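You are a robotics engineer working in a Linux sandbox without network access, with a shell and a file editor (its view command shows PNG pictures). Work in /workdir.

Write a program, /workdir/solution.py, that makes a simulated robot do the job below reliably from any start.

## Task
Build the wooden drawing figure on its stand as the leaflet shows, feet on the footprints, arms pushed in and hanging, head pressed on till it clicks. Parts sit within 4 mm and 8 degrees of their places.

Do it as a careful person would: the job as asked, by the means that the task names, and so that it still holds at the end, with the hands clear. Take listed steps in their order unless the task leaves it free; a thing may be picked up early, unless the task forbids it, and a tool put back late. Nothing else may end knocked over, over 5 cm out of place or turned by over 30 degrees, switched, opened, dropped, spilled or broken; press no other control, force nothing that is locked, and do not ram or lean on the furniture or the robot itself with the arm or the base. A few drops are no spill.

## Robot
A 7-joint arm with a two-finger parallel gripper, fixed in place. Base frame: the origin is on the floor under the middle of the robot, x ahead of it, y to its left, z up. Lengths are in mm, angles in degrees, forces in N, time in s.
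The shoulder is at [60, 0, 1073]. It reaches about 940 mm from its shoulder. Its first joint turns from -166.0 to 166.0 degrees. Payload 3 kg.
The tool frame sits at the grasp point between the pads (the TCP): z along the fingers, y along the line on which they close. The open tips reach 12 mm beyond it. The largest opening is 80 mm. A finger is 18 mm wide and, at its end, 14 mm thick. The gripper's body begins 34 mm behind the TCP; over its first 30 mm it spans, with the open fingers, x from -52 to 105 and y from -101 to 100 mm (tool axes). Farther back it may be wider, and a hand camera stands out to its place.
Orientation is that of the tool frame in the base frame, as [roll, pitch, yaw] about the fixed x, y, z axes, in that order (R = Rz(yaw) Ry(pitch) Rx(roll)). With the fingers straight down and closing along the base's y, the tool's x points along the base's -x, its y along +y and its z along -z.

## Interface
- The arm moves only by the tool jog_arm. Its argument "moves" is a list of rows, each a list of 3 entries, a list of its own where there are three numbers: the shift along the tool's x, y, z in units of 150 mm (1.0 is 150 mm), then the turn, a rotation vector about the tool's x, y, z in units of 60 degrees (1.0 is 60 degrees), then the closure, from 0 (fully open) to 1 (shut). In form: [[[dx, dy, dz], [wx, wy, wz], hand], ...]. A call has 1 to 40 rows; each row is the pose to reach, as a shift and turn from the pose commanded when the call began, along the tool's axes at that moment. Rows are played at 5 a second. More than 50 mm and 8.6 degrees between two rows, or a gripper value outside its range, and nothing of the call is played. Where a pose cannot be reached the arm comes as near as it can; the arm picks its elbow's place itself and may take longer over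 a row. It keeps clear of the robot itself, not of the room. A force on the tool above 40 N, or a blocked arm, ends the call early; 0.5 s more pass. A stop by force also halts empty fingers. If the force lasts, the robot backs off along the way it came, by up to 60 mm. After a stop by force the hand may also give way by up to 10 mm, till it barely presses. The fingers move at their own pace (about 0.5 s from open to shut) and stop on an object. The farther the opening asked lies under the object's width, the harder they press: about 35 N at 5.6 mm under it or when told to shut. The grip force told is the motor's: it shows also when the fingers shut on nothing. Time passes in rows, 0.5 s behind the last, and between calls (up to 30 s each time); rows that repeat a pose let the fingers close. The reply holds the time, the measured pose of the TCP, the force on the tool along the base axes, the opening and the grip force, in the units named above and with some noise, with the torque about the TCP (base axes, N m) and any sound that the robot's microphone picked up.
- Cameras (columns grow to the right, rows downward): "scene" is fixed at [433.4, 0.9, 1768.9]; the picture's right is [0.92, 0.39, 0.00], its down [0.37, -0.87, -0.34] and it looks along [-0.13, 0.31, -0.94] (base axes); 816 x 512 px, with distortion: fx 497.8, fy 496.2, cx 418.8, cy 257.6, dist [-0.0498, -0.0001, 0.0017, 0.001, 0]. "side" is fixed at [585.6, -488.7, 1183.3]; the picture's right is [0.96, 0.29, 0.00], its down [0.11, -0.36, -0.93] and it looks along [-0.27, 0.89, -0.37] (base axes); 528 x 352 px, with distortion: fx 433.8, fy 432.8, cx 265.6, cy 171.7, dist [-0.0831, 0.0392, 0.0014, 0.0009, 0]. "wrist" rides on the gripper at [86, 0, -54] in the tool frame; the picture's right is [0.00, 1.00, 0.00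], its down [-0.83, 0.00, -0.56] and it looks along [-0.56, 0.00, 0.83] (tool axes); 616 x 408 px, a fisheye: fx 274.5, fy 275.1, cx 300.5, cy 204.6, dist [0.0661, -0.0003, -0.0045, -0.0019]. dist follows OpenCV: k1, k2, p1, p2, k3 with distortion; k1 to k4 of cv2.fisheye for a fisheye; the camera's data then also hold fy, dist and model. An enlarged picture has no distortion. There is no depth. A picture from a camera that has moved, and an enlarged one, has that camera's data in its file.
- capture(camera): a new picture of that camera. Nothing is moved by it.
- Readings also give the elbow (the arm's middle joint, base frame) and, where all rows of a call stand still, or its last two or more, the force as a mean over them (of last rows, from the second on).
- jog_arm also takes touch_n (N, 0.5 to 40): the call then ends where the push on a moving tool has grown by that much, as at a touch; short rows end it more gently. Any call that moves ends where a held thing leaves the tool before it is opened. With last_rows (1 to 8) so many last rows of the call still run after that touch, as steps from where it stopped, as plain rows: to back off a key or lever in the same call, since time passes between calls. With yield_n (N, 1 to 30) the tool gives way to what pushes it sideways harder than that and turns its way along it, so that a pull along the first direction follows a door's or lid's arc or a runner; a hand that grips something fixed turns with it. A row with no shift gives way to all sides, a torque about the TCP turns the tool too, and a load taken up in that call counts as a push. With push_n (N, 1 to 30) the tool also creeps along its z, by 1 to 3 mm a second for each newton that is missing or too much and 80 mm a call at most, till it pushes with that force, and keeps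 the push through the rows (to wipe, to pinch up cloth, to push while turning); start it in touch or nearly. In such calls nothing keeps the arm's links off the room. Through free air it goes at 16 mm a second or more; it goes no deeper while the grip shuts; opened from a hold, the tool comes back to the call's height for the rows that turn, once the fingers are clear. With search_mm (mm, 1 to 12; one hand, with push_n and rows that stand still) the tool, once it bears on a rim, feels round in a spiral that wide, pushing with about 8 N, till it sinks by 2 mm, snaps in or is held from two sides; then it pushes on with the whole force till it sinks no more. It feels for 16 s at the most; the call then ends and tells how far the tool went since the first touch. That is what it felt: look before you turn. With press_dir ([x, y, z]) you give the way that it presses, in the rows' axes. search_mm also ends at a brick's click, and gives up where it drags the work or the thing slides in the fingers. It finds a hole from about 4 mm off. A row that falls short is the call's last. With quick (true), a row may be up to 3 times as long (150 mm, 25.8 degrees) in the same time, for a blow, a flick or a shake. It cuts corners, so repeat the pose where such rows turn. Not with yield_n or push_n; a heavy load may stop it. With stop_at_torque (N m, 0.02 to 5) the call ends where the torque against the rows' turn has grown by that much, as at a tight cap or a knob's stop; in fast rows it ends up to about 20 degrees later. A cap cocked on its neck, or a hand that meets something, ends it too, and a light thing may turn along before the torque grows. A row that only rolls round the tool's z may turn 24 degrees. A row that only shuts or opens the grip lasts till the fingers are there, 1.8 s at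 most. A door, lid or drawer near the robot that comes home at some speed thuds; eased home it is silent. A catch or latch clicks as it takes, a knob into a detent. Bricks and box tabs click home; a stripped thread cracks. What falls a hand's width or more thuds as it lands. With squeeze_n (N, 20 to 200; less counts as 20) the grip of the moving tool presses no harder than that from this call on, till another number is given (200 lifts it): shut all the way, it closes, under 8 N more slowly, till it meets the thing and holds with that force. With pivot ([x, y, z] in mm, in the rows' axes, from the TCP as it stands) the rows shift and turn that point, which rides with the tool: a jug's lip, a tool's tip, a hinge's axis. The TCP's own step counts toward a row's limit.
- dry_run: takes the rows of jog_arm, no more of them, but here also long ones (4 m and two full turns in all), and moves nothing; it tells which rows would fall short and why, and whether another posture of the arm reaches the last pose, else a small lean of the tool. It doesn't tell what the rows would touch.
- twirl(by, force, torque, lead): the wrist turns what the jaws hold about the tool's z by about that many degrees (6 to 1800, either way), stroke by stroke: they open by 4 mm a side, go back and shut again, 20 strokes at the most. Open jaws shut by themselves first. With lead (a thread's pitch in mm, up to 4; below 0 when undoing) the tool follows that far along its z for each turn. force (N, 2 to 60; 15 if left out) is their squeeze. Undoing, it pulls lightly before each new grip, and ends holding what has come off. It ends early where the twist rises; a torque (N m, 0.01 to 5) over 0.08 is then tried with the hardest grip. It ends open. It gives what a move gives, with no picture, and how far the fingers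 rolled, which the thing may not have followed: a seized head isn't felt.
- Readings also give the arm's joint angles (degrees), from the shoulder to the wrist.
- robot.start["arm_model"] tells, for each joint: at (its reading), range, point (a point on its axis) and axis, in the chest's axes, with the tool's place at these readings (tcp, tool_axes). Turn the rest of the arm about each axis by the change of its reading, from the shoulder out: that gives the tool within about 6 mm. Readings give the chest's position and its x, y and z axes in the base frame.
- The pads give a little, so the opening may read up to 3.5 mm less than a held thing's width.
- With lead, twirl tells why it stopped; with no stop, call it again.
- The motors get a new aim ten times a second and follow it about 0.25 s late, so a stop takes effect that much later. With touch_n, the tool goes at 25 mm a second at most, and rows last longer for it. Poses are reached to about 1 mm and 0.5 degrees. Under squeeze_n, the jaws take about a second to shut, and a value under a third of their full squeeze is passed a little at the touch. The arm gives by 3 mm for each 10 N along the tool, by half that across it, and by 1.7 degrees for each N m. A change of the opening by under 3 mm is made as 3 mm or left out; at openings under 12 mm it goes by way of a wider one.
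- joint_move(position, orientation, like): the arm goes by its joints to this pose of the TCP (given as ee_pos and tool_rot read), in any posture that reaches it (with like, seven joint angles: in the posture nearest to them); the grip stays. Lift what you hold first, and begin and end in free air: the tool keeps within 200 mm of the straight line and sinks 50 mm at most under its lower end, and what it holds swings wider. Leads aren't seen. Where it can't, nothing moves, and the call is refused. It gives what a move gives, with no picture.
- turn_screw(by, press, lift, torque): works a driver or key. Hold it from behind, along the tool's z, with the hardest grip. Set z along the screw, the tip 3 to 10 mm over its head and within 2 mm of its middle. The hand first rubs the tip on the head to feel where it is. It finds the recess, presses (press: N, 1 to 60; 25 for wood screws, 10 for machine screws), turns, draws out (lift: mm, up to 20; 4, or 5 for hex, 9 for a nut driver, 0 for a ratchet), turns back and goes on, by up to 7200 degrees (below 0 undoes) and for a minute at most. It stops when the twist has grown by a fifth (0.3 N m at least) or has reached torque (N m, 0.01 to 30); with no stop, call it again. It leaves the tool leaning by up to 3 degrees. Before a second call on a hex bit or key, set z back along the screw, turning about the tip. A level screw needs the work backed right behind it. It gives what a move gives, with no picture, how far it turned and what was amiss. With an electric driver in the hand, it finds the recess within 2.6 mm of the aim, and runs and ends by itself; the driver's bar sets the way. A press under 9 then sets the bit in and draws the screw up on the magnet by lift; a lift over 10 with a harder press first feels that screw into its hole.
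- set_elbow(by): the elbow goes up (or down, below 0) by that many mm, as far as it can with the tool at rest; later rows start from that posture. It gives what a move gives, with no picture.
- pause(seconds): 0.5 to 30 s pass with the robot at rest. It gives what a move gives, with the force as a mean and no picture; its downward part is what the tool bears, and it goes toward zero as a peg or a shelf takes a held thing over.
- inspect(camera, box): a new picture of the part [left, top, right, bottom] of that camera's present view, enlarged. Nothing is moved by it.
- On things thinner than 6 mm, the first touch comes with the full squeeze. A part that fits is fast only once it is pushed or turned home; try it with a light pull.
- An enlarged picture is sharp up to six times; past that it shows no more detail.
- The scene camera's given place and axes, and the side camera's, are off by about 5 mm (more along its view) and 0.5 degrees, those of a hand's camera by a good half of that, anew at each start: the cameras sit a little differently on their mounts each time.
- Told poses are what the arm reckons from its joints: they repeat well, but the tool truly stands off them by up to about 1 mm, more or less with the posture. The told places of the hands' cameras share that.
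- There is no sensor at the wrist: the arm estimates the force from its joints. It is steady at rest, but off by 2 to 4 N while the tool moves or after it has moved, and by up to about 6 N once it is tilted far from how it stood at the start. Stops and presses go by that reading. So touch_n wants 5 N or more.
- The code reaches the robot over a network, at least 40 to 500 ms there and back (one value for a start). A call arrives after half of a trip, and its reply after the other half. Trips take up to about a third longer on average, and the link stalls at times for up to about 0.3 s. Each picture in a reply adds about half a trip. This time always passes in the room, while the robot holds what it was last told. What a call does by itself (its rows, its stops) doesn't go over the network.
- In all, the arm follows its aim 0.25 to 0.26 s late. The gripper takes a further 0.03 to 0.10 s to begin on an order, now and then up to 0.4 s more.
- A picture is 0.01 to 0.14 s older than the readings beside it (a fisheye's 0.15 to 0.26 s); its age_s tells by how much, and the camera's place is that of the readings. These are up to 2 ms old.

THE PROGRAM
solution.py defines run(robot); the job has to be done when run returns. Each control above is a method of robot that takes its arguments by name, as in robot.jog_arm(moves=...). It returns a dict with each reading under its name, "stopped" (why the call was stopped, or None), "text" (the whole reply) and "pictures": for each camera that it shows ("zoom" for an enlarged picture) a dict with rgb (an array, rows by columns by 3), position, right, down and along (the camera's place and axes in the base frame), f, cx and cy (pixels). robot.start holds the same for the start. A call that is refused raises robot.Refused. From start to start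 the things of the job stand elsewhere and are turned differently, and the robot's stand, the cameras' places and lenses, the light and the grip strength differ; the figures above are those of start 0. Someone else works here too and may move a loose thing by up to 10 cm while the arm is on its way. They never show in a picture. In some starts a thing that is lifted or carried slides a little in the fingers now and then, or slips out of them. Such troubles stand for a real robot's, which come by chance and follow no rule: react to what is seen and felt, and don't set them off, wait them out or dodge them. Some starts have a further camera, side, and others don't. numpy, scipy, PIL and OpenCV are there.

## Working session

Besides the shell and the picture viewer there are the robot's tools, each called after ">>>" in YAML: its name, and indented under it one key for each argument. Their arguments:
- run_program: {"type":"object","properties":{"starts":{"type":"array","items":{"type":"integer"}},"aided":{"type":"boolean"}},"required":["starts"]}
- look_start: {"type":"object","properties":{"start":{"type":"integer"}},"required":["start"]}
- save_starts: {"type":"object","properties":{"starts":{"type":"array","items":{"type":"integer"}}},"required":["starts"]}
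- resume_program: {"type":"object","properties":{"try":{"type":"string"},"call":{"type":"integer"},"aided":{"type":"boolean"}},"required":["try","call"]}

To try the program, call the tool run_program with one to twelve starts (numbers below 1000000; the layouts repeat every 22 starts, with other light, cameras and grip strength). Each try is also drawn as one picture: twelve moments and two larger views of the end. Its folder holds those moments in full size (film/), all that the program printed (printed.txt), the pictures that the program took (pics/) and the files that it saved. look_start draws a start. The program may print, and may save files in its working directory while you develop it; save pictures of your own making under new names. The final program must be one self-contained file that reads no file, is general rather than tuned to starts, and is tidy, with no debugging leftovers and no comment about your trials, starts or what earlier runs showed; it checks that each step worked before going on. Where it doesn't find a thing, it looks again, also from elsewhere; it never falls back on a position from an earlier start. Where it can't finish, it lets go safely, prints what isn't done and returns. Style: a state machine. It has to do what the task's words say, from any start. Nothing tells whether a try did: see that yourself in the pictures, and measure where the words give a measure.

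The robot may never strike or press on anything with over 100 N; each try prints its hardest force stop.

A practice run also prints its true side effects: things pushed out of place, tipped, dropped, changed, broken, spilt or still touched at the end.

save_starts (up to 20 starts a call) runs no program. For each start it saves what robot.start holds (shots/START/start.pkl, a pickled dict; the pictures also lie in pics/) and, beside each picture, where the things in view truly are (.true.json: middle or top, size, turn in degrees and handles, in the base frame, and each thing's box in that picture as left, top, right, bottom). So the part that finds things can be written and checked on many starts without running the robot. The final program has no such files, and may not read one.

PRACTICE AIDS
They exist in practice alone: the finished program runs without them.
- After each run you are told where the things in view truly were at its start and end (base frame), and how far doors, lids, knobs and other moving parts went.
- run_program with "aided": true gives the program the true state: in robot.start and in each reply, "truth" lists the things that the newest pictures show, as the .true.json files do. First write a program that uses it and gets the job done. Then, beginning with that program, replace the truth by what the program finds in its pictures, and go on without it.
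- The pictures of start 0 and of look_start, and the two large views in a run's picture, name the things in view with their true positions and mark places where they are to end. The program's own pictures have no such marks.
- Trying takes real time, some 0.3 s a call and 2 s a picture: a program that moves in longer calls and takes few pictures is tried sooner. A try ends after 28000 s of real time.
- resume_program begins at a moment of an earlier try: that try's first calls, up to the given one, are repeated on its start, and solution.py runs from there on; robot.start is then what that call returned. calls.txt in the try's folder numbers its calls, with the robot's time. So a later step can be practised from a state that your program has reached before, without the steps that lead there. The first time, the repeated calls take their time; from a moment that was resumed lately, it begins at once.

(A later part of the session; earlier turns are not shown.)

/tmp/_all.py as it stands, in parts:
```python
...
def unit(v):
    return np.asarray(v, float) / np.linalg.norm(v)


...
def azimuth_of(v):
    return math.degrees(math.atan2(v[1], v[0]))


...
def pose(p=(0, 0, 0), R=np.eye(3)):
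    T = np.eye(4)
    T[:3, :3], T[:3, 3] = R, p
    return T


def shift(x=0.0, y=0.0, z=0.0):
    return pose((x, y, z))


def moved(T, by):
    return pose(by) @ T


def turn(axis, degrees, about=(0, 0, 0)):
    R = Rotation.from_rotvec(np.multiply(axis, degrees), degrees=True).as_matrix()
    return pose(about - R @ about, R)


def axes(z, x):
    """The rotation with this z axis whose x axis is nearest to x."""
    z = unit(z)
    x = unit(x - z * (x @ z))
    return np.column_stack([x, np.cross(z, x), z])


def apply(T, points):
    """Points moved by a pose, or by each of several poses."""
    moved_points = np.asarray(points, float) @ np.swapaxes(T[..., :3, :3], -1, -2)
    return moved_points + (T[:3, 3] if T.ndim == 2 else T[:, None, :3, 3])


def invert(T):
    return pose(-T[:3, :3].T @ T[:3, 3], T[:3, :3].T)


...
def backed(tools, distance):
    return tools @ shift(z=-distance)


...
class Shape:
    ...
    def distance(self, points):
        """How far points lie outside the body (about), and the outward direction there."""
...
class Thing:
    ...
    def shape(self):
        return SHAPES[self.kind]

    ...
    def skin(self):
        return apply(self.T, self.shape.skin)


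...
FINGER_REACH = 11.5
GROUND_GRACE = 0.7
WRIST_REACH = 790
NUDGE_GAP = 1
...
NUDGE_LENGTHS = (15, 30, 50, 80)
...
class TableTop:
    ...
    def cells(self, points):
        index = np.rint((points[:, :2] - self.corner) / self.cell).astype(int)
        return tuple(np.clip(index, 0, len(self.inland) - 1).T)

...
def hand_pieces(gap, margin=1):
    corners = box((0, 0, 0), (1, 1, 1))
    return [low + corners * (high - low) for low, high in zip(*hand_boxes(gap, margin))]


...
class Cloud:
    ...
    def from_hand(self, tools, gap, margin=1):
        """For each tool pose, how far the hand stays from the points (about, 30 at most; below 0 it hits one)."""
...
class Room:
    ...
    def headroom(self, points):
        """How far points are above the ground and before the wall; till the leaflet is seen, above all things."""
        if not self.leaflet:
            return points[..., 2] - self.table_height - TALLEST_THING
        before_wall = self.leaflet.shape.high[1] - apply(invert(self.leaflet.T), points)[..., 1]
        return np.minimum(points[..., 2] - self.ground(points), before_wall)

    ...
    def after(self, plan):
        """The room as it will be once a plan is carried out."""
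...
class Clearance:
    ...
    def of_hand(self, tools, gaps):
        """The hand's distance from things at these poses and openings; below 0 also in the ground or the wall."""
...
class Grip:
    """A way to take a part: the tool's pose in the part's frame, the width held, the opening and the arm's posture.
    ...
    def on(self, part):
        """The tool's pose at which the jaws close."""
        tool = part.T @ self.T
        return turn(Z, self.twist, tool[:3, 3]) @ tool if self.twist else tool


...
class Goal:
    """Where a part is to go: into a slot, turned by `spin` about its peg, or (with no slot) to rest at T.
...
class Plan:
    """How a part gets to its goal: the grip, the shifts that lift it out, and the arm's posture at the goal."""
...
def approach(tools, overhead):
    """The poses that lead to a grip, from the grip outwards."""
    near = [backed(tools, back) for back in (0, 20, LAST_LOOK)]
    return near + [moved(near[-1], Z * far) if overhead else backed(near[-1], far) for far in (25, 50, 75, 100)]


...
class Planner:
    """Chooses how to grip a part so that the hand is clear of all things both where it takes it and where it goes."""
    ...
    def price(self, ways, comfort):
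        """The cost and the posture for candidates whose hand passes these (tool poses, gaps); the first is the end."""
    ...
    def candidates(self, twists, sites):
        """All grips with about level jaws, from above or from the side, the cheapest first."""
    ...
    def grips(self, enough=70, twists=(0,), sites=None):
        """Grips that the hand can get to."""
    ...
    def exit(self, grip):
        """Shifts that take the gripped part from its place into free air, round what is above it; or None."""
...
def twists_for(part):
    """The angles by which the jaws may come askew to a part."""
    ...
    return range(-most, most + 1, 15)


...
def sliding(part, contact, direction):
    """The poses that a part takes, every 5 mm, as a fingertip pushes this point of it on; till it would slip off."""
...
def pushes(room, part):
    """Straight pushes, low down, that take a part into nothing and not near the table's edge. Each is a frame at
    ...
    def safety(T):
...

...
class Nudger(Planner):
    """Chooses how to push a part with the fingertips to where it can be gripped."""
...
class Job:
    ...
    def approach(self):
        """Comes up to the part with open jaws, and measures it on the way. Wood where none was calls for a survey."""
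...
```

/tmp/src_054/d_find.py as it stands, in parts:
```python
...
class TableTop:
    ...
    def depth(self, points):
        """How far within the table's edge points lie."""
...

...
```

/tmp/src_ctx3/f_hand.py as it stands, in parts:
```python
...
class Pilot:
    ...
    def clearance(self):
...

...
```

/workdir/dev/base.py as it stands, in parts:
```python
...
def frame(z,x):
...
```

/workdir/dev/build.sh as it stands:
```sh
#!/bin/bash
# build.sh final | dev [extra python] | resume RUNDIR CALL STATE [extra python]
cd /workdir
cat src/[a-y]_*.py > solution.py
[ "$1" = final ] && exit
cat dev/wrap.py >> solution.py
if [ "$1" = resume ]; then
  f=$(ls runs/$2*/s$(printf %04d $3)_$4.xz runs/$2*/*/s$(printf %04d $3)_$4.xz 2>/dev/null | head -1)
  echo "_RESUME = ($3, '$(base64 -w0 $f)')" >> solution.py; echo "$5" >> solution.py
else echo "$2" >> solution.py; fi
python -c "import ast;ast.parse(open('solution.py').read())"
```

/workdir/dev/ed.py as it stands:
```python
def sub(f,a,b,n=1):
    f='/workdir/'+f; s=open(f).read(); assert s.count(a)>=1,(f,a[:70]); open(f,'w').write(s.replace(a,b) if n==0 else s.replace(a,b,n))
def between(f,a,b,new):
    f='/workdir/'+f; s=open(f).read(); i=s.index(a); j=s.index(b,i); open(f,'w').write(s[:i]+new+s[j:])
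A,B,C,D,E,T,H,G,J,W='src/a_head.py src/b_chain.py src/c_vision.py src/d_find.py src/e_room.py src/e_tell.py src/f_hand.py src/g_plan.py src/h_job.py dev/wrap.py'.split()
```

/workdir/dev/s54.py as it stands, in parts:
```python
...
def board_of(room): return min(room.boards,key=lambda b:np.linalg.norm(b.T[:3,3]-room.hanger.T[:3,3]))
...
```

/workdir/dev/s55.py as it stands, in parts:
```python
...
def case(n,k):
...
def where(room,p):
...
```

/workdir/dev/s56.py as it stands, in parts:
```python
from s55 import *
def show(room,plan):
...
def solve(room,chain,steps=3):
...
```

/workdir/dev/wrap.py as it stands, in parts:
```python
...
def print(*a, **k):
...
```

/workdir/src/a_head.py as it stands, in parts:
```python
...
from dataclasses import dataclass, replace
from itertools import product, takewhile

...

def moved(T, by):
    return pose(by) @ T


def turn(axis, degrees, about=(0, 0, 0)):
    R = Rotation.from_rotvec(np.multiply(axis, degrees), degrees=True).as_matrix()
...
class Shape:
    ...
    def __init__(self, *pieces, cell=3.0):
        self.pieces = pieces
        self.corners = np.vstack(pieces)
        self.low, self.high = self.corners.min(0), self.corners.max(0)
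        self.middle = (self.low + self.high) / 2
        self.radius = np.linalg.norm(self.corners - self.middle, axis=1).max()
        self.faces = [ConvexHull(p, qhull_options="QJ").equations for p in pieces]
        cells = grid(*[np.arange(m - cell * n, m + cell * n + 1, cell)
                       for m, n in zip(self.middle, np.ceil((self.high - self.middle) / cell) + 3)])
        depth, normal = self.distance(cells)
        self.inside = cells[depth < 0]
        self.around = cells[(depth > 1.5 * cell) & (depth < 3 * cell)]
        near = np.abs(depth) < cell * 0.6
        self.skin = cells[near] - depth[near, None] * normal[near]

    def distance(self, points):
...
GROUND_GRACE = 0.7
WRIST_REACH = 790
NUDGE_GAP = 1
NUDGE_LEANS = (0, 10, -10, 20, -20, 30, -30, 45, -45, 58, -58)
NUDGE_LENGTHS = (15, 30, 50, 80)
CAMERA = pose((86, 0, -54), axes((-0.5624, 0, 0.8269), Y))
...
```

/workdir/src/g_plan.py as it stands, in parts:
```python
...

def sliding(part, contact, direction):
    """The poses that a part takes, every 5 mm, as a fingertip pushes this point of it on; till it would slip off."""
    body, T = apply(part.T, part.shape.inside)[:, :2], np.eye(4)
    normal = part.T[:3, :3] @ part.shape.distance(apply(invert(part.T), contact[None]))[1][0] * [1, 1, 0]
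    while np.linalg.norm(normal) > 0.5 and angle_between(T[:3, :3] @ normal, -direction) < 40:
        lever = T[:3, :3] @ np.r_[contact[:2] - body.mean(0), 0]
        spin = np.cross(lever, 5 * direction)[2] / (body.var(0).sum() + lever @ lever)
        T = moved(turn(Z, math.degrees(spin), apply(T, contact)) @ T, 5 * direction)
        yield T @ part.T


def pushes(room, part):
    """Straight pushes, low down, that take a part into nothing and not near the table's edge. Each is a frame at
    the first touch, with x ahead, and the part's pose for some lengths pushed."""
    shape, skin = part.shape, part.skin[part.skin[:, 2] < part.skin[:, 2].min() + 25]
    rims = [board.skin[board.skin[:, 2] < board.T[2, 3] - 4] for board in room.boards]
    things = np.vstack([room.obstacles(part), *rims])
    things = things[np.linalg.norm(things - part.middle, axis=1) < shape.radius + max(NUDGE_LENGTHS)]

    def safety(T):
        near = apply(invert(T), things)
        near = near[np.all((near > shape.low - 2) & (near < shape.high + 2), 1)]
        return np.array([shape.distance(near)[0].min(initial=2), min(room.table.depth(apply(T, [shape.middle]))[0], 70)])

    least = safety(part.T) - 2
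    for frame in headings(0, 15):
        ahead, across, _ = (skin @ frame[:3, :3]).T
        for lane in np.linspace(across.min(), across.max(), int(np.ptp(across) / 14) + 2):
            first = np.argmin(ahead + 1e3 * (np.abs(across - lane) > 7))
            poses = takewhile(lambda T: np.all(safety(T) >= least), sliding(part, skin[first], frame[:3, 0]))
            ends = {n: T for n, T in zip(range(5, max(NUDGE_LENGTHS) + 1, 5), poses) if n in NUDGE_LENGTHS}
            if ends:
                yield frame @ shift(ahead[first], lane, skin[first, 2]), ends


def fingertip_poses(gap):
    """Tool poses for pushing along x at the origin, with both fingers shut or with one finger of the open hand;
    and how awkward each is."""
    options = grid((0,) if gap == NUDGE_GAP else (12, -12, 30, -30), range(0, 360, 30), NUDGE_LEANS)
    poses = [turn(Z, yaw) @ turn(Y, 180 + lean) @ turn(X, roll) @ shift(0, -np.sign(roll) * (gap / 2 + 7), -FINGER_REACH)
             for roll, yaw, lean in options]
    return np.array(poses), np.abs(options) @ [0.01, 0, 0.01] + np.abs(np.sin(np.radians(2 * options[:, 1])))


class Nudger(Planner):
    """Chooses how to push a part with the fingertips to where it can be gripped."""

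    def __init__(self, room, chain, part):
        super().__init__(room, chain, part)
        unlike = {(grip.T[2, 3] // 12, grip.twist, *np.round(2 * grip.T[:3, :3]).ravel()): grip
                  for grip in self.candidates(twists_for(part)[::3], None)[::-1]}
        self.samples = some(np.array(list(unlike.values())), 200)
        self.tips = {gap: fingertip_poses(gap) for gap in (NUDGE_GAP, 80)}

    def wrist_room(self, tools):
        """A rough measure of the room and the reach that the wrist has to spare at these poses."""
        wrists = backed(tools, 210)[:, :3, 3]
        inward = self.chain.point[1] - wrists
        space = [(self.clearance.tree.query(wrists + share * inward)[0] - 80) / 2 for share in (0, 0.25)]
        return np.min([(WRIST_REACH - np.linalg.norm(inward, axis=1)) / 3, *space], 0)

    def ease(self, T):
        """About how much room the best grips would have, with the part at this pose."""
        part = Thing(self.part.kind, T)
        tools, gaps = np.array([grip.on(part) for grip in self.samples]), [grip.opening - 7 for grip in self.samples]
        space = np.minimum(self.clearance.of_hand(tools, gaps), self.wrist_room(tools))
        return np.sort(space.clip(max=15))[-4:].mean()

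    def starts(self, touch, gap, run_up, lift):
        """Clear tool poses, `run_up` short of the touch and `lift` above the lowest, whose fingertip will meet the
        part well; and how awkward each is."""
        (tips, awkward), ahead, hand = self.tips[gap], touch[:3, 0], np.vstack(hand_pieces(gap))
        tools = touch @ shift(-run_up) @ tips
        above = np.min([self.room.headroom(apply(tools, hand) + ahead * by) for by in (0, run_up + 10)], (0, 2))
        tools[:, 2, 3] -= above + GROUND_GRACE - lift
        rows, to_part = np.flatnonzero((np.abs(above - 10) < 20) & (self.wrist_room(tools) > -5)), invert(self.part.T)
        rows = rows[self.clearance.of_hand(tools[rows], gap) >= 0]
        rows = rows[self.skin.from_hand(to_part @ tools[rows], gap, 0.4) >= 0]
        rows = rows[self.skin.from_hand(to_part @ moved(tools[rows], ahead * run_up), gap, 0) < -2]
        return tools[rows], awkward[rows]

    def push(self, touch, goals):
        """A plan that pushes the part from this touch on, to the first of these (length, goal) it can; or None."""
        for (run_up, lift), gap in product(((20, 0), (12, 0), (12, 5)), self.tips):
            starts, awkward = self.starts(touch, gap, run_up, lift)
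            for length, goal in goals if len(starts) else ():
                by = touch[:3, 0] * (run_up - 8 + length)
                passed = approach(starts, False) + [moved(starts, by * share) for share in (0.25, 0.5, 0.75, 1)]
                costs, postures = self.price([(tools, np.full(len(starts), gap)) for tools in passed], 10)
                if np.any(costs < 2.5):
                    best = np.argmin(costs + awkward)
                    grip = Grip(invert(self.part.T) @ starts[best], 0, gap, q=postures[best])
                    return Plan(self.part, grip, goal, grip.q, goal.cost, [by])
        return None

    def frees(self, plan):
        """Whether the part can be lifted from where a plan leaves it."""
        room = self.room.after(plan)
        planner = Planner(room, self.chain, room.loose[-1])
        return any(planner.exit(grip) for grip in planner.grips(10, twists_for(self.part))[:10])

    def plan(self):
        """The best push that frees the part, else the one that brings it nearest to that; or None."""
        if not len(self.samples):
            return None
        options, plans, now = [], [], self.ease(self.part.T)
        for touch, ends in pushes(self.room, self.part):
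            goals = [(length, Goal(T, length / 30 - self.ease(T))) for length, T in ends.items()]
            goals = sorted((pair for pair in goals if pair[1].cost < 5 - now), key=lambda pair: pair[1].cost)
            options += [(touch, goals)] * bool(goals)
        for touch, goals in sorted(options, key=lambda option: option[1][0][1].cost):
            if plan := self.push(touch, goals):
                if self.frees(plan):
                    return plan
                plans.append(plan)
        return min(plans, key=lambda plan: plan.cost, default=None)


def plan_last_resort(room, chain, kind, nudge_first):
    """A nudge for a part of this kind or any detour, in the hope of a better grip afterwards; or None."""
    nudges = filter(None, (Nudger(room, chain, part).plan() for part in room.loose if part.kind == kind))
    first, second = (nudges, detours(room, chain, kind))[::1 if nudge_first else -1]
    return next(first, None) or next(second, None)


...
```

```bash
cd /workdir; python - <<'E'
exec(open('/workdir/dev/ed.py').read())
between(G,'def fingertip_poses','def plan_last_resort','''class Nudger(Planner):
    """Chooses how to push a part with the fingertips to where it can be gripped."""

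    def __init__(self, room, chain, part):
        super().__init__(room, chain, part)
        self.samples = self.candidates(twists_for(part), None)[:800]

    def wrist_room(self, tools):
        """A rough measure of the room and the reach that the wrist has to spare at these poses."""
        flange, along = backed(tools, WRIST_BACK)[:, :3, 3], tools[:, :3, 2]
        inward = self.chain.point[1] - flange
        aside = inward - along * np.sum(inward * along, 1, keepdims=True)
        wrist = flange + WRIST_ASIDE * aside / np.linalg.norm(aside, axis=1, keepdims=True)
        inward = self.chain.point[1] - wrist
        balls = ((flange, 60), (wrist, 85), (wrist + inward / 6, 95), (wrist + inward / 3, 95))
        space = [self.clearance.tree.query(centre, distance_upper_bound=150)[0] - radius for centre, radius in balls]
        return np.min([WRIST_REACH - np.linalg.norm(inward, axis=1), *space], 0) / 3

    def ease(self, T):
        """About how much room the best grips would have, with the part at this pose."""
        tools = T @ invert(self.part.T) @ np.array([grip.on(self.part) for grip in self.samples])
        space, gaps = self.wrist_room(tools).clip(-15, 15), np.array([grip.opening for grip in self.samples])
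        rows = space > -15
        space[rows] = np.minimum(space[rows], self.clearance.of_hand(tools[rows], gaps[rows]))
        return np.sort(space)[-12:].mean()

    def starts(self, touch, length, gap, options):
        """Tool poses before a push, and the least margin of each. An option is the hand's yaw, lean and roll, and
        how far short of the touch and how high its fingertip is; of the open hand, the lower finger pushes."""
        ahead, hand, (*_, roll, run_up, lift) = touch[:3, 0], np.vstack(hand_pieces(gap)), options.T
        tools = np.tile(touch, (len(options), 1, 1))
        tools[:, :3, :3] = Rotation.from_euler("ZYX", options[:, :3] + [0, 180, 0], degrees=True).as_matrix()
        finger = np.sign(roll) * (gap / 2 + 7) * (gap > NUDGE_GAP)
        tools[:, :3, 3] -= finger[:, None] * tools[:, :3, 1] + FINGER_REACH * tools[:, :3, 2]
        shifts = [-np.outer(run_up, ahead), *np.outer((0, length / 2 - 4, length - 8), ahead)[:, None]]
        above = np.min([self.room.headroom(apply(tools, hand) + by[:, None]) for by in shifts], (0, 2))
        tools[:, 2, 3] -= above + GROUND_GRACE - lift
        start, met, *passed = [tools + np.pad(by[..., None], ((0, 0), (0, 1), (3, 0))) for by in shifts]
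        margin = np.min([20 - np.abs(above - 10), self.wrist_room(start), self.wrist_room(passed[-1])], 0)
        tests = [lambda rows: self.clearance.cloud.from_hand(start[rows], gap) + self.clearance.slack,
                 lambda rows: self.skin.from_hand(invert(self.part.T) @ start[rows], gap, 0.4),
                 lambda rows: -2 - self.skin.from_hand(invert(self.part.T) @ met[rows], gap, 0),
                 *[lambda rows, way=way: self.clearance.cloud.from_hand(way[rows], gap) + self.clearance.slack
                   for way in (*passed, backed(start, 25), backed(start, 70))]]
        for test in tests:
            rows = margin > -8
            margin[rows] = np.minimum(margin[rows], test(rows))
        return start, margin

    def push(self, touch, length, goal, gap):
        """A plan for this push, with the hand's attitude bred for the widest margin; or None."""
        low, high = np.array([[-180, -60, -35, 10, 0], [180, 60, 35, 24, 6]])
        chance = np.random.default_rng(0)
        options = chance.uniform(low, high, (400, 5))
        for spread, least in ((0.08, -8), (0.04, -5), (0.02, -2), (0.01, 0)):
            starts, margin = self.starts(touch, length, gap, options)
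            if margin.max() < least:
                return None
            order = np.argsort(-margin)
            parents, starts = options[order[:20]], starts[order[margin[order] >= 0][:30]]
            run_ups = options[order[:len(starts)], 3]
            offspring = np.repeat(parents, 7, 0) + spread * (high - low) * chance.normal(size=(140, 5))
            options = np.vstack([parents, np.clip(offspring, low - [90, 0, 0, 0, 0], high + [90, 0, 0, 0, 0])])
        by = np.outer(run_ups + length - 8, touch[:3, 0])
        ways = approach(starts, False) + [starts + share * np.pad(by[..., None], ((0, 0), (0, 1), (3, 0))) for share in (0.25, 0.5, 0.75, 1)]
        costs, postures = self.price([(tools, np.full(len(starts), gap)) for tools in ways], 10)
        if costs.min() > 2.5:
            return None
        best = costs.argmin()
        grip = Grip(invert(self.part.T) @ starts[best], 0, gap, q=postures[best])
        return Plan(self.part, grip, goal, grip.q, goal.cost, [by[best]])

    def frees(self, plan):
        """Whether the part can be lifted from where a plan leaves it."""
        room = self.room.after(plan)
        planner = Planner(room, self.chain, room.loose[-1])
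        return any(planner.exit(grip) for grip in planner.grips(10, twists_for(self.part))[:10])

    def plan(self):
        """The best push that frees the part, else the one that brings it nearest to that; or None."""
        if not self.samples:
            return None
        options = [(touch, length, Goal(T, length / 40 - self.ease(T)))
                   for touch, ends in pushes(self.room, self.part) for length, T in ends.items()]
        plans = []
        for option, gap in product(sorted(options, key=lambda option: option[2].cost), (NUDGE_GAP, 80)):
            if plan := self.push(*option, gap):
                if self.frees(plan):
                    return plan
                plans.append(plan)
                if len(plans) > 5:
                    break
        return plans[0] if plans else None


''')
sub(A,'WRIST_REACH = 790\n','WRIST_BACK, WRIST_ASIDE, WRIST_REACH = 210, 88, 712\n')
sub(A,'NUDGE_LEANS = (0, 10, -10, 20, -20, 30, -30, 45, -45, 58, -58)\n','')
sub(A,'NUDGE_LENGTHS = (15, 30, 50, 80)','NUDGE_LENGTHS = (20, 45, 75)')
E
cd dev; cat > s60.py <<'E'
from s56 import *
d,h,P=mk('055_start16',871,'choose',0); room=d['room']; room.slack=2; p=room.loose[0]; chain=h.chain
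c=chain; print(c.point[1],np.linalg.norm(c.point[3]-c.point[1]),np.linalg.norm(c.point[4]-c.point[3]),np.linalg.norm(c.point[5]-c.point[4]),apply(invert(c.tool),c.point[4:]))
Bi=invert(board_of(room).T); N=Nudger(room,chain,p); t=time.time()
opts=[(touch,n,Goal(T,n/40-N.ease(T))) for touch,ends in pushes(room,p) for n,T in ends.items()]; print(len(opts),time.time()-t,N.ease(p.T))
for touch,n,goal in sorted(opts,key=lambda o:o[2].cost)[:45]:
    t=time.time(); R=[N.push(touch,n,goal,g) for g in (1,80)]
    print((Bi@touch)[:3,3].round(),round(azimuth_of((Bi@touch)[:3,0])),n,'%.1f'%-goal.cost,'%.1fs'%(time.time()-t),[(show(room,r),N.frees(r)) for r in R if r])
E
time python s60.py
```

```text
[  59.9    0.1 1072.9] 326.5927586459932 392.79035120532177 0.0 [[  14.53  -86.82 -206.97]
 [  14.53  -86.82 -206.97]
 [   0.06    0.02 -100.  ]]
184 19.357160568237305 -5.053932825724284
[-24. 181.   2.] -66 75 10.7 0.1s []
[-20. 183.   3.] -81 75 9.7 0.1s []
[-12. 186.   3.] -66 75 9.5 0.1s []
[  0. 128.   9.] -6 75 8.5 0.1s []
[ -2. 139.   9.] -21 75 5.9 0.2s []
[ 5. 63. 11.] -6 75 5.3 0.6s []
[ -1. 139.   9.] 9 75 2.8 0.1s []
[-17. 185.   2.] -51 75 2.3 0.1s []
[  1. 115.   7.] -6 45 2.2 0.3s []
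[  3. 192.   9.] -96 75 2.0 0.1s []
[  0. 126.   7.] 9 45 1.5 0.1s []
[  1. 102.   7.] -6 45 1.3 0.4s []
[  0. 126.   7.] 9 75 0.8 0.1s []
[ 7. 49. 11.] 9 75 0.7 0.9s [('gap 1 tcp [-1. 44. 21.] z [-0.52  0.22 -0.83] y [0.09 0.97 0.2 ] by [80. 13.  0.] -> sh [ -2. 164.] hand [86. 65.] ease 0.7', True), ('gap 80 tcp [41. 57. 25.] z [-0.05  0.43 -0.9 ] y [-0.95 -0.31 -0.09] by [77. 13.  0.] -> sh [ -2. 164.] hand [86. 65.] ease 0.7', True)]
[ 5. 61. 11.] 9 75 0.7 0.7s [('gap 80 tcp [37. 56. 26.] z [-0.09  0.76 -0.65] y [0.99 0.13 0.02] by [81. 13.  0.] -> sh [ -2. 164.] hand [86. 65.] ease 0.7', True)]
[ 3. 75. 11.] 24 75 0.6 0.2s []
[ 14. 191.   9.] -96 75 0.6 0.1s []
[  0. 128.   9.] -6 45 0.2 0.2s []
[ -1. 139.   9.] 9 45 0.2 0.1s []
[  1. 113.   7.] 9 45 0.1 0.2s []
[ -1. 141.   9.] -6 75 -0.1 0.1s []
[  2. 100.   7.] 9 45 -0.4 0.5s [('gap 80 tcp [ 20. 133.  32.] z [-0.63  0.46 -0.63] y [0.48 0.86 0.15] by [49.  8.  0.] -> sh [  3. 177.] hand [76. 67.] ease -0.4', True)]
[ -1. 118.   7.] 24 45 -0.7 0.2s []
[ -4. 154.   9.] -21 75 -1.2 0.2s []
[ -2. 132.   7.] 24 45 -1.2 0.1s []
[ -2. 132.   7.] 24 75 -1.4 0.1s []
[ 1. 90.  7.] 24 75 -1.4 0.2s []
[  3. 192.   8.] -81 75 -1.7 0.1s []
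[  0. 104.   7.] 24 45 -2.0 0.3s []
[ 2. 89.  7.] -6 45 -2.1 0.4s []
[ 1. 90.  7.] 24 45 -2.2 0.4s []
[ -5. 155.   9.] -36 75 -2.4 0.2s []
[ -1. 152.   9.] 9 75 -2.6 0.1s []
[ -2. 154.   9.] -6 75 -2.8 0.2s []
[ -2. 127.   7.] 39 45 -2.9 0.2s []
[ -2. 139.   9.] -21 45 -2.9 0.2s []
[-22. 175.   2.] -21 75 -2.9 0.1s []
[ -2. 110.   7.] 39 45 -3.1 0.2s []
[ 3. 87.  7.] 9 45 -3.1 0.4s []
[  0. 104.   7.] 24 75 -3.4 0.1s []
[ 3. 61. 11.] 24 75 -3.5 0.6s []
[ -3. 147.   9.] 24 75 -3.6 0.1s []
[ -1. 118.   7.] 24 75 -3.7 0.1s []
[ -2. 154.   9.] -6 45 -4.0 0.2s []
[ -4. 154.   9.] -21 45 -4.0 0.2s []
real	0m35.169s
user	0m35.588s
sys	0m0.296s
```

```bash
cd /workdir; python - <<'E'
exec(open('/workdir/dev/ed.py').read())
between(G,'    def starts(self, touch','    def frees(','''    def course(self, touch, length, gap, options):
        """For each option, the tool's poses at a push's start, at the touched point, half way and at the end. An
        option is the hand's yaw, lean and roll, and how far short of the touch and how high its fingertip starts.
        Of the open hand, the lower finger pushes."""
        *_, roll, run_up, lift = options.T
        attitudes = Rotation.from_euler("ZYX", options[:, :3] + 180 * Y, degrees=True).as_matrix()
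        fingers = np.sign(roll) * (gap / 2 + 7) * (gap > NUDGE_GAP)
        tools = np.array([pose(touch[:3, 3], R) @ shift(0, -y, -FINGER_REACH) for R, y in zip(attitudes, fingers)])
        course = [moved(tools, np.outer(far, touch[:3, 0])) for far in (-run_up, 0, length / 2 - 4, length - 8)]
        above = np.min([self.room.headroom(apply(way, np.vstack(hand_pieces(gap)))) for way in course], (0, 2))
        return [moved(way, np.outer(lift - above, Z)) for way in course]

    def margins(self, course, gap):
        """The least of the robot's room on each course, its gap to the part at first, and how fully it meets it."""
        (start, met, half, end), to_part = course, invert(self.part.T)
        margin = np.min([self.wrist_room(start), self.wrist_room(end), self.skin.from_hand(to_part @ start, gap, 0.4),
                         -2 - self.skin.from_hand(to_part @ met, gap, 0)], 0)
        for tools in (start, half, end, backed(start, 25), backed(start, 70)):
            rows = margin > -8
            margin[rows] = np.minimum(margin[rows], self.clearance.of_hand(tools[rows], gap))
        return margin

    def push(self, touch, length, goal, gap):
        """A plan for this push, from options that are narrowed down to those with the widest margins; or None."""
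        low, high = np.array([[-270, -60, -35, 10, -GROUND_GRACE], [270, 60, 35, 24, 6]])
        chance = np.random.default_rng(0)
        options = chance.uniform(low, high, (400, 5))
        for spread, least in ((0.07, -8), (0.035, -5), (0.02, -2), (0, 0)):
            course = self.course(touch, length, gap, options)
            margin = self.margins(course, gap)
            if margin.max() < least:
                return None
            best = np.argsort(-margin)[:20]
            nearby = np.repeat(options[best], 7, 0) + spread * (high - low) * chance.normal(size=(7 * len(best), 5))
            options = np.vstack([options[best], nearby.clip(low, high)])
        starts, *passed = (way[best[margin[best] >= 0]] for way in course)
        ways = [(tools, np.full(len(starts), gap)) for tools in approach(starts, False) + passed]
        costs, postures = self.price(ways, 10)
        if costs.min() > 2.5:
            return None
        best = costs.argmin()
        grip = Grip(invert(self.part.T) @ starts[best], 0, gap, q=postures[best])
        return Plan(self.part, grip, goal, grip.q, goal.cost, [(passed[-1] - starts)[best, :3, 3]])

''')
between(G,'''        plans = []
        for option, gap in product(sorted(options''','def plan_last_resort','''        options.sort(key=lambda option: option[2].cost)
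        feasible = filter(None, (self.push(*option, gap) for option, gap in product(options, (NUDGE_GAP, 80))))
        fallback = None
        for plan in islice(feasible, 6):
            if self.frees(plan):
                return plan
            fallback = fallback or plan
        return fallback


''')
sub(A,'from itertools import product, takewhile','from itertools import islice, product, takewhile')
sub(A,'''def moved(T, by):
    return pose(by) @ T
''','''def moved(T, by):
    T = np.array(T, float)
    T[..., :3, 3] += by
    return T
''')
sub(G,'''        return np.array([shape.distance(near)[0].min(initial=2), min(room.table.depth(apply(T, [shape.middle]))[0], 70)])
''','''        inland = room.table.depth(apply(T, [shape.middle]))
        return np.array([shape.distance(near)[0].min(initial=2), inland.min(initial=70)])
''')
E
awk 'length>120' src/*.py; grep -n 'moved(' src/*.py | wc -l; grep -n -B1 -A12 'def depth' src/d_find.py
cd dev; cat > s61.py <<'E'
from s56 import *
cases=[tuple(map(int,l.split()[:2])) for f in ('/tmp/b0.txt','/tmp/b1.txt') for l in open(f) if 'STUCK' in l]
for n,k in cases[int(sys.argv[1])::2]:
    room,chain,p=case(n,k); print(n,k,where(room,p),flush=True); solve(room,chain,4)
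E
export OMP_NUM_THREADS=1 OPENBLAS_NUM_THREADS=1; (python s61.py 0 > /tmp/c0.txt 2>&1 &) ; timeout 570 python s61.py 1 > /tmp/c1.txt 2>&1; cat /tmp/c0.txt /tmp/c1.txt
```

```text
45
134-
135:    def depth(self, points):
136-        """How far within the table's edge points lie."""
137-        return self.inland[self.cells(points)]
138-
139-    def smooth_round(self, points):
140-        """How far round points the top shows no seam or mark."""
141-        return self.plain[self.cells(points)]
142-
143-
144-def parts_map(view, room):
145-    """Where a view shows the parts' wood; not a number where they would be hidden or like what is behind them."""
146-    likeness = wood(view.rgb)
147-    pixels = grid(*[np.arange(0, n, 4) + 1.5 for n in view.size[::-1]])[:, ::-1]
4 0 sh [-57. 126.] hand [ 75. 129.]
   now -1.9 gap 80 tcp [130. 152.  33.] z [-0.16  0.67 -0.72] y [0.82 0.5  0.29] by [-73. -40.  -0.] -> sh [-113.  143.] hand [ 9. 93.] ease 1.8 True 40s
16 4 sh [-66. 130.] hand [53. 74.]
   now -6.3 gap 1 tcp [17. 70. 27.] z [-0.54  0.21 -0.81] y [ 0.72  0.62 -0.31] by [19. 15.  0.] -> sh [-59. 123.] hand [70. 95.] ease -1.2 True 35s
16 9 sh [ 42. 132.] hand [-11.  11.]
   now -5.9 gap 80 tcp [ 37. 109.  25.] z [-0.42  0.53 -0.73] y [0.73 0.68 0.07] by [ 41. -30.  -0.] -> sh [ 50. 114.] hand [ 59. -18.] ease 13.9 True 24s
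16 20 sh [-30. 174.] hand [-53.  44.]
   now -5.5 gap 80 tcp [-16.  -0.  23.] z [ 0.25  0.15 -0.96] y [-0.59  0.8  -0.03] by [-72.  27.   0.] -> sh [-23. 158.] hand [-126.   74.] ease -2.8 False 61s
   now -1.0 gap 80 tcp [-86. 106.  48.] z [ 0.25  0.52 -0.82] y [0.28 0.77 0.57] by [-10.  22.   0.] -> sh [-18. 157.] hand [-136.   97.] ease 0.1 True 35s
10 31 sh [-52. -33.] hand [-167.   33.]
   now 14.8 gap 1 tcp [-124.  -25.   19.] z [-0.04  0.11 -0.99] y [-0.44  0.89  0.12] by [23. 24. -0.] -> sh [-46. -31.] hand [-143.   59.] ease 14.5 True 30s
16 35 sh [-164.   81.] hand [-54. 154.]
   now -0.3 gap 80 tcp [-193.  114.   44.] z [-0.48 -0.02 -0.88] y [ 0.87  0.07 -0.48] by [ 19. -23.  -0.] -> sh [-147.   63.] hand [-54. 157.] ease -0.0 True 38s
15 2 sh [-83.  81.] hand [ 41. 126.]
   now -8.4 gap 80 tcp [-123.  101.   18.] z [-0.06  0.   -1.  ] y [-0.98 -0.21  0.06] by [-73. -28.  -0.] -> sh [-146.   57.] hand [-44. 141.] ease 10.3 True 17s
15 3 sh [ 17. 132.] hand [-102.   76.]
   now -6.7 gap 1 tcp [ -8. 148.  26.] z [-0.49 -0.05 -0.87] y [ 0.53 -0.81 -0.25] by [ 83. -13.   0.] -> sh [ 77. 117.] hand [-52. 146.] ease 9.5 True 18s
3 19 sh [-18. 145.] hand [42. 28.]
   now -3.3 gap 80 tcp [-20. 124.  31.] z [-0.5  -0.1  -0.86] y [ 0.45 -0.88 -0.15] by [46. 12. -0.] -> sh [  2. 140.] hand [109.  64.] ease 13.9 True 23s
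3 34 sh [-139.  101.] hand [-23.  36.]
   now 1.5 gap 80 tcp [-103.   70.   36.] z [-0.16  0.73 -0.66] y [ 0.97 -0.01 -0.25] by [-56. -56.   0.] -> sh [-133.   93.] hand [-118.  -38.] ease 11.0 True 25s
6 3 sh [-122.   30.] hand [ 8. 51.]
   now 3.1 gap 1 tcp [-86.  58.  25.] z [ 0.13  0.43 -0.89] y [-0.03 -0.9  -0.44] by [-11. -54.   0.] -> sh [-129.  -19.] hand [-2. 19.] ease 13.9 True 31s
16 6 sh [-133.   86.] hand [-98. 213.]
   now 4.0 gap 80 tcp [-180.  127.   34.] z [-0.31  0.05 -0.95] y [ 0.92  0.26 -0.29] by [26. -3.  0.] -> sh [-119.   85.] hand [-69. 207.] ease 2.2 True 21s
16 19 sh [-76. 126.] hand [52. 97.]
   now -6.8 gap 1 tcp [78. 90. 19.] z [-0.39  0.09 -0.91] y [ 0.12 -0.98 -0.15] by [-54.  21.   0.] -> sh [-120.  133.] hand [ 10. 112.] ease -3.4 False 57s
   now -2.5 gap 80 tcp [ 36. 162.  35.] z [-0.62  0.52 -0.58] y [0.48 0.84 0.25] by [-13. -18.  -0.] -> sh [-127.  139.] hand [-2. 95.] ease -1.7 False 109s
   none  now -1.0 85s
16 28 sh [-71. 173.] hand [19. 77.]
   now -2.7 gap 80 tcp [ 41. 114.  27.] z [-0.46  0.17 -0.87] y [-0.02 -0.98 -0.18] by [-27.  10.   0.] -> sh [-82. 188.] hand [ 0. 84.] ease -3.1 False 58s
   now -3.5 gap 80 tcp [-108.  141.   23.] z [-0.04  0.07 -1.  ] y [ 0.98 -0.17 -0.05] by [18. 15.  0.] -> sh [-70. 198.] hand [ 21. 103.] ease -4.7 False 90s
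   now -4.2 gap 80 tcp [ 60. 153.  32.] z [-0.32  0.42 -0.85] y [-0.4  -0.87 -0.28] by [-23. -19.  -0.] -> sh [-67. 201.] hand [ 5. 90.] ease -4.6 False 85s
```

```bash
cd /workdir; pkill -f s61.py; python - <<'E'
exec(open('/workdir/dev/ed.py').read())
sub(A,'NUDGE_LENGTHS = (20, 45, 75)','NUDGE_LENGTHS = (20, 45, 75, 110)')
E
dev/build.sh resume 055_start16 871 choose
```

```text
(no output)
```

>>> resume_program:
  try: "055_start16"
  call: 871

```text
start 16: the program ran to its end; ended at 1683 s after 334 calls; force stops 0; side effects: none; picture: runs/057_start16/film.png
truly, at the start (base frame, mm): figure stand middle [501.0, 420.0, 761.0], turned -39.0 degrees; wooden lower leg middle [213.0, 610.0, 799.0], turned 170.0 degrees; wooden thigh middle [283.0, 745.0, 791.0], turned -118.0 degrees; wooden arm middle [755.0, 143.0, 755.0], turned -78.0 degrees; wooden lower leg middle [182.0, 661.0, 799.0], turned 129.0 degrees; wooden thigh middle [163.0, 720.0, 791.0], turned -15.0 degrees; wooden arm middle [776.0, 315.0, 755.0], turned 127.0 degrees; wooden hip block middle [733.0, 235.0, 784.0], turned 178.0 degrees; wooden waist ball middle [245.0, 495.0, 758.0], turned 60.0 degrees; wooden chest block middle [616.0, 219.0, 786.0], turned 162.0 degrees; wooden head middle [829.0, 243.0, 762.0], turned -159.0 degrees
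truly, at the end (base frame, mm): figure stand middle [501.0, 420.0, 761.0], turned -39.0 degrees; wooden lower leg middle [507.0, 399.0, 812.0], turned -38.0 degrees; wooden thigh middle [488.0, 431.0, 888.0], turned 97.0 degrees; wooden arm middle [526.0, 400.0, 954.0], turned 141.0 degrees; wooden lower leg middle [481.0, 421.0, 812.0], turned -39.0 degrees; wooden thigh middle [515.0, 409.0, 888.0], turned 69.0 degrees; wooden arm middle [478.0, 439.0, 954.0], turned -39.0 degrees; wooden hip block middle [502.0, 420.0, 952.0], turned 141.0 degrees; wooden waist ball middle [502.0, 420.0, 960.0], turned 178.0 degrees; wooden chest block middle [502.0, 420.0, 1006.0], turned -39.0 degrees; wooden head middle [502.0, 420.0, 1057.0], turned -56.0 degrees; body parts board middle [678.0, 245.0, 820.0], turned -54.0 degrees
TROUBLES []
MISFIT {'right lower leg': [0.7, 0.2], 'left lower leg': [0.6, -0.2], 'right thigh': [0.7, 0.0], 'left thigh': [0.8, 0.0], 'hip block': [-1.1, -0.0], 'waist ball': [-0.2, 0.0], 'chest block': [0.3, 0.6], 'head': [-0.3, 0.0], 'left arm': [-1.0, -0.0], 'right arm': [-1.3, 0.2]}
The figure is built.
```

```bash
cd /workdir; grep -v '    built' runs/057_start16/log.txt | cut -c1-200 | head -70; ls runs/057_start16/*.xz | head -20
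```

```text
[871|0s|747] choose
  PLAN NUDGE arm by [ 57.8 -57.8   0. ] lean 35 cost -0.7
[871|0s|777] approach
    loose arm         n1 sup 0.87/114 d [-1.   0.5 -0. ] [-0.2  0.3  0.3]
    loose arm         n2 sup 0.94/251 d [ 0.3  0.5 -1.4] [ 0.2 -0.  -0.5]
[880|1200s|802] reach_in
[883|1204s|805] nudge
[887|1214s|811] find_figure
[900|1229s|823] check
[922|1251s|852] choose
[922|1251s|852] survey
    parts [('arm', [788, 303, 763], 90)] strays 0
[943|1279s|878] choose
  PLAN NUDGE arm by [ 44.5 -77.1   0. ] lean 39 cost -5.0
[943|1279s|895] approach
    loose arm         n1 sup 1.00/116 d [-1.7  0.9 -0. ] [-0.3  0.1 -0.1]
    loose arm         n2 sup 0.94/298 d [ 0.1  0.4 -0.6] [-0.1 -0.3 -0.2]
[953|1314s|917] reach_in
[956|1318s|921] nudge
[960|1328s|929] find_figure
[973|1343s|944] check
[995|1366s|971] choose
[995|1366s|971] survey
    parts [('arm', [781, 309, 763], 89)] strays 0
[1016|1394s|998] choose
  PLAN NUDGE arm by [ 20.3 -11.7   0. ] lean 45 cost 0.4
[1016|1394s|1036] approach
    loose arm         n1 sup 0.96/112 d [-1.1 -0.3 -0. ] [-0.7 -0.   0. ]
    loose arm         n2 sup 0.96/338 d [-0.4  1.  -1.2] [ 0.3 -0.9 -0.3]
[1026|1440s|1068] reach_in
[1029|1445s|1070] nudge
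[1033|1451s|1074] find_figure
[1046|1466s|1087] check
[1068|1489s|1109] choose
[1068|1489s|1109] survey
    parts [('arm', [816, 309, 756], 97)] strays 0
[1089|1517s|1129] choose
  PLAN right arm tilt 97 cost 4.20 | z -91.5 open 12/28 tw 0 | pick lean 33 | place lean 41 from -103 cam up spin 90 | exit [-28. -28. 160.]
[1089|1517s|1131] approach
    loose arm         n1 sup 0.93/120 d [-1.8 -0.6 -0. ] [-0.3 -0.1 -0.5]
    loose arm         n2 sup 0.92/338 d [ 0.2  2.4 -1.7] [-0.6  0.4 -0. ]
[1099|1535s|1142] reach_in
[1102|1540s|1145] take
[1106|1546s|1149] carry
[1115|1565s|1164] check_hold
    held  arm         sup 0.97/206 d [ 0.3  0.5 -0.2] [ 5.3 -0.1  3.2] gap 10.9
[1118|1568s|1168] align
    sights h 70 [([0, 0, 0], 1.0)]
    sights h 28 [([0, 0, 0], 1.0), ([17, 20, 36], 1.0)]
    held  arm         sup 0.93/184 d [ 0.1 -0.2 -0. ] [-0.2  0.  -0. ] gap 10.9
[1133|1580s|1181] push_in
    hover err [0.11, 0.13, -0.24] hop [0. 0. 0.]
    leanfit 0.99/71  tip [-2.7  0.2 -0.2] lean 0.1 F [-0.2 -1.5 -0.3]
    leanfit 1.00/69  tip [ 5.7 -0.4  0.1] lean 0.4 F [-0.8 -1.7  0.3]
    leanfit 1.00/58  tip [ 9.8 -0.4  0.3] lean 0.3 F [-0.3 -2.   0.6]
    leanfit 0.96/57  tip [15.3 -0.1  0.1] lean 0.2 F [-0.2 -1.6  0.2]
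    hover err [-0.07, -0.09, 0.03] hop [-0.  0. -0.]
[1149|1598s|1219] release
[1152|1602s|1229] check
[1169|1622s|1250] choose
  PLAN right arm tilt 7 cost 2.71 | z -25.8 open 17/33 tw 0 | pick lean 42 | place lean 40 from -168 cam down spin 0 | exit 
[1169|1622s|1258] approach
[1181|1651s|1277] reach_in
[1184|1656s|1279] take
[1185|1657s|1283] set_right
[1188|1663s|1302] release
[1191|1668s|1306] check
[1204|1680s|1320] choose
[1204|1680s|1320] finish
TROUBLES []
runs/057_start16/s0871_approach.xz
runs/057_start16/s0871_choose.xz
runs/057_start16/s0900_check.xz
runs/057_start16/s0922_choose.xz
runs/057_start16/s0922_survey.xz
runs/057_start16/s0943_approach.xz
runs/057_start16/s0943_choose.xz
runs/057_start16/s0973_check.xz
runs/057_start16/s0995_choose.xz
runs/057_start16/s0995_survey.xz
runs/057_start16/s1016_approach.xz
runs/057_start16/s1016_choose.xz
runs/057_start16/s1046_check.xz
runs/057_start16/s1068_choose.xz
runs/057_start16/s1068_survey.xz
runs/057_start16/s1089_approach.xz
runs/057_start16/s1089_choose.xz
runs/057_start16/s1115_check_hold.xz
runs/057_start16/s1118_align.xz
runs/057_start16/s1133_push_in.xz
```

```bash
cd /workdir; python - <<'E'
import cv2,numpy as np,glob
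F=sorted(glob.glob('/workdir/runs/057_start16/f*_loose_arm.jpg')); print(F)
ims=[cv2.imread(f) for f in F]; ims=[cv2.resize(i,None,fx=.62,fy=.62) for i in ims if i.shape[1]>600]
cv2.imwrite('/tmp/m.png',np.vstack([np.hstack(ims[:2]),np.hstack(ims[2:4])]))
E
cd dev; cat > s62.py <<'E'
from s56 import *
for call in (871,943,1016,1089):
    d,h,P=mk('057_start16',call,'approach',16); room=d['room']; plan=d['plan']
    print(call,where(room,plan.part),plan.part.T[2,:3], show(room,plan) if not plan.grip.width else '')
E
python s62.py; sed -n '883,888p;956,961p' ../runs/057_start16/calls.txt
```

```text
['/workdir/runs/057_start16/f0877_loose_arm.jpg', '/workdir/runs/057_start16/f0880_loose_arm.jpg', '/workdir/runs/057_start16/f0950_loose_arm.jpg', '/workdir/runs/057_start16/f0953_loose_arm.jpg', '/workdir/runs/057_start16/f1023_loose_arm.jpg', '/workdir/runs/057_start16/f1026_loose_arm.jpg', '/workdir/runs/057_start16/f1096_loose_arm.jpg', '/workdir/runs/057_start16/f1099_loose_arm.jpg']
871 sh [  6. 181.] hand [ 9. 49.] [-0.23  0.97 -0.  ] gap 1 tcp [-1. 45. 22.] z [-0.56  0.13 -0.82] y [-0.    0.99  0.16] by [81. 13.  0.] -> sh [ -2. 164.] hand [86. 65.] ease 0.7
943 sh [-13. 177.] hand [51. 61.] [0.99 0.16 0.01] gap 1 tcp [20. 74. 23.] z [-0.55  0.31 -0.78] y [ 0.74  0.61 -0.28] by [89. -9.  0.] -> sh [ 17. 129.] hand [133.  65.] ease 5.0
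1016 sh [-37. 163.] hand [65. 79.] [0.84 0.54 0.01] gap 1 tcp [32. 84. 23.] z [-0.59  0.39 -0.7 ] y [ 0.76  0.57 -0.32] by [21. 10.  0.] -> sh [-31. 154.] hand [87. 95.] ease -0.4
1089 sh [-25. 180.] hand [ 80. 101.] [-0.18 -0.98 -0.12] 
883 1204.4 s jog_arm
884 1208.3 s jog_arm
885 1210.1 s jog_arm
886 1211.6 s jog_arm
887 1213.7 s jog_arm
888 1214.8 s joint_move
956 1318.4 s jog_arm
957 1322.7 s jog_arm
958 1324.7 s jog_arm
959 1326.3 s jog_arm
960 1328.3 s jog_arm
961 1329.5 s joint_move
```

View /tmp/m.png

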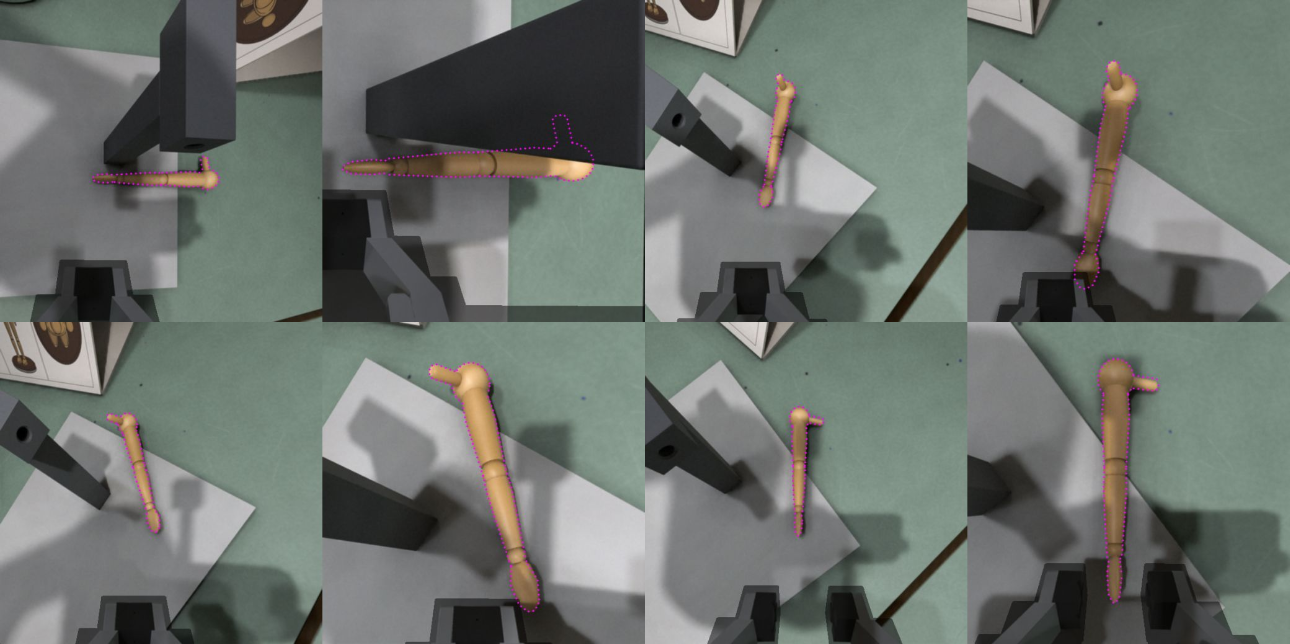

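```bash
cd /workdir; python - <<'E'
exec(open('/workdir/dev/ed.py').read())
between(G,'def sliding(','def pushes(','''def sliding(part, touch):
    """The poses that a part takes, every 5 mm, as a fingertip goes on from a touch; till it slips off."""
    shape, T, ahead = part.shape, part.T, touch[:3, 0]
    spread, normals = apply(T, shape.inside)[:, :2].var(0).sum(), shape.distance(shape.skin)[1]
    for far in range(5, max(NUDGE_LENGTHS) + 1, 5):
        x, y, z = apply(invert(touch) @ T, shape.skin).T
        x[(np.abs(y) > 7) | (z > 12)] = np.inf
        met = x < x.min() + 1
        inward = -T[:3, :3] @ normals[met].sum(0) * [1, 1, 0]
        if x.min() > far or inward @ ahead <= 0.7 * np.linalg.norm(inward):
            return
        centre, force = apply(T, shape.inside.mean(0)), unit(inward) + 0.4 * ahead
        lever = apply(T, shape.skin[met].mean(0)) - centre
        spin = np.cross(lever, force)[2] / spread
        amount = (far - x.min()) * (ahead @ inward) / ((force + spin * np.cross(Z, lever)) @ inward)
        T = moved(turn(Z, math.degrees(amount * spin), centre) @ T, amount * force)
        yield T


''')
sub(G,'''            poses = takewhile(lambda T: np.all(safety(T) >= least), sliding(part, skin[first], frame[:3, 0]))
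            ends = {n: T for n, T in zip(range(5, max(NUDGE_LENGTHS) + 1, 5), poses) if n in NUDGE_LENGTHS}
            if ends:
                yield frame @ shift(ahead[first], lane, skin[first, 2]), ends
''','''            touch = frame @ shift(ahead[first], lane, skin[first, 2])
            poses = list(takewhile(lambda T: np.all(safety(T) >= least), sliding(part, touch)))
            for length in {min(length, 5 * len(poses)) for length in NUDGE_LENGTHS if len(poses) > 2}:
                yield touch, length, poses[length // 5 - 1]
''')
sub(G,'''    """Straight pushes, low down, that take a part into nothing and not near the table's edge. Each is a frame at
    the first touch, with x ahead, and the part's pose for some lengths pushed."""''','''    """Straight pushes, low down, that take a part into nothing and not near the table's edge. Each is a frame at
    the first touch, with x ahead, the length pushed and the part's pose after it."""''')
sub(G,'''                   for touch, ends in pushes(self.room, self.part) for length, T in ends.items()]''','''                   for touch, length, T in pushes(self.room, self.part)]''')
sub(G,'''    spread, normals = apply(T, shape.inside)[:, :2].var(0).sum(), shape.distance(shape.skin)[1]
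''','''    spread = apply(T, shape.inside)[:, :2].var(0).sum()
''')
sub(G,'normals[met].sum(0)','shape.normals[met].sum(0)')
sub(A,'''        self.skin = cells[near] - depth[near, None] * normal[near]
''','''        self.skin, self.normals = cells[near] - depth[near, None] * normal[near], normal[near]
''')
E
cd dev; cat > s63.py <<'E'
from s56 import *
for call,nxt in ((871,943),(943,1016),(1016,1089)):
    d,h,P=mk('057_start16',call,'approach',16); room=d['room']; plan=d['plan']; p=plan.part
    tip=apply(plan.grip.on(p),[0,0,11.5]); ahead=unit(plan.exit[0]); touch=pose(np.r_[tip[:2],p.T[2,3]],axes(Z,ahead))
    loc=apply(invert(touch),p.skin); touch=touch@shift(loc[np.abs(loc[:,1])<7,0].min())
    poses=list(sliding(p,touch))[:int(np.linalg.norm(plan.exit[0])/5)]
    real=mk('057_start16',nxt,'approach',16)[0]['plan'].part
    print(where(room,p),'->',len(poses),where(room,Thing('arm',poses[-1])) if poses else None,'real',where(room,real))
d,h,P=mk('055_start16',871,'choose',0); room=d['room']; print(where(room,room.loose[0])); solve(room,h.chain)
E
python s63.py
```

```text
sh [  6. 181.] hand [ 9. 49.] -> 8 sh [ -3. 180.] hand [50. 59.] real sh [-12. 177.] hand [52. 62.]
sh [-13. 177.] hand [51. 61.] -> 5 sh [-16. 171.] hand [77. 77.] real sh [-37. 163.] hand [66. 79.]
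sh [-37. 163.] hand [65. 79.] -> 4 sh [-38. 160.] hand [79. 98.] real sh [-25. 180.] hand [ 80. 101.]
sh [  6. 181.] hand [ 9. 49.]
   now -5.1 gap 80 tcp [ 29. 116.  27.] z [-0.55  0.52 -0.65] y [0.64 0.77 0.07] by [76. 13.  0.] -> sh [ -2. 176.] hand [99. 92.] ease 0.7 True 47s
```

```bash
cd /workdir; dev/build.sh resume 055_start16 871 choose; cd dev; export OMP_NUM_THREADS=1 OPENBLAS_NUM_THREADS=1; (python s61.py 0 > /tmp/c0.txt 2>&1;  python s61.py 1 > /tmp/c1.txt 2>&1) > /dev/null 2>&1 &
```

```text
(no output)
```

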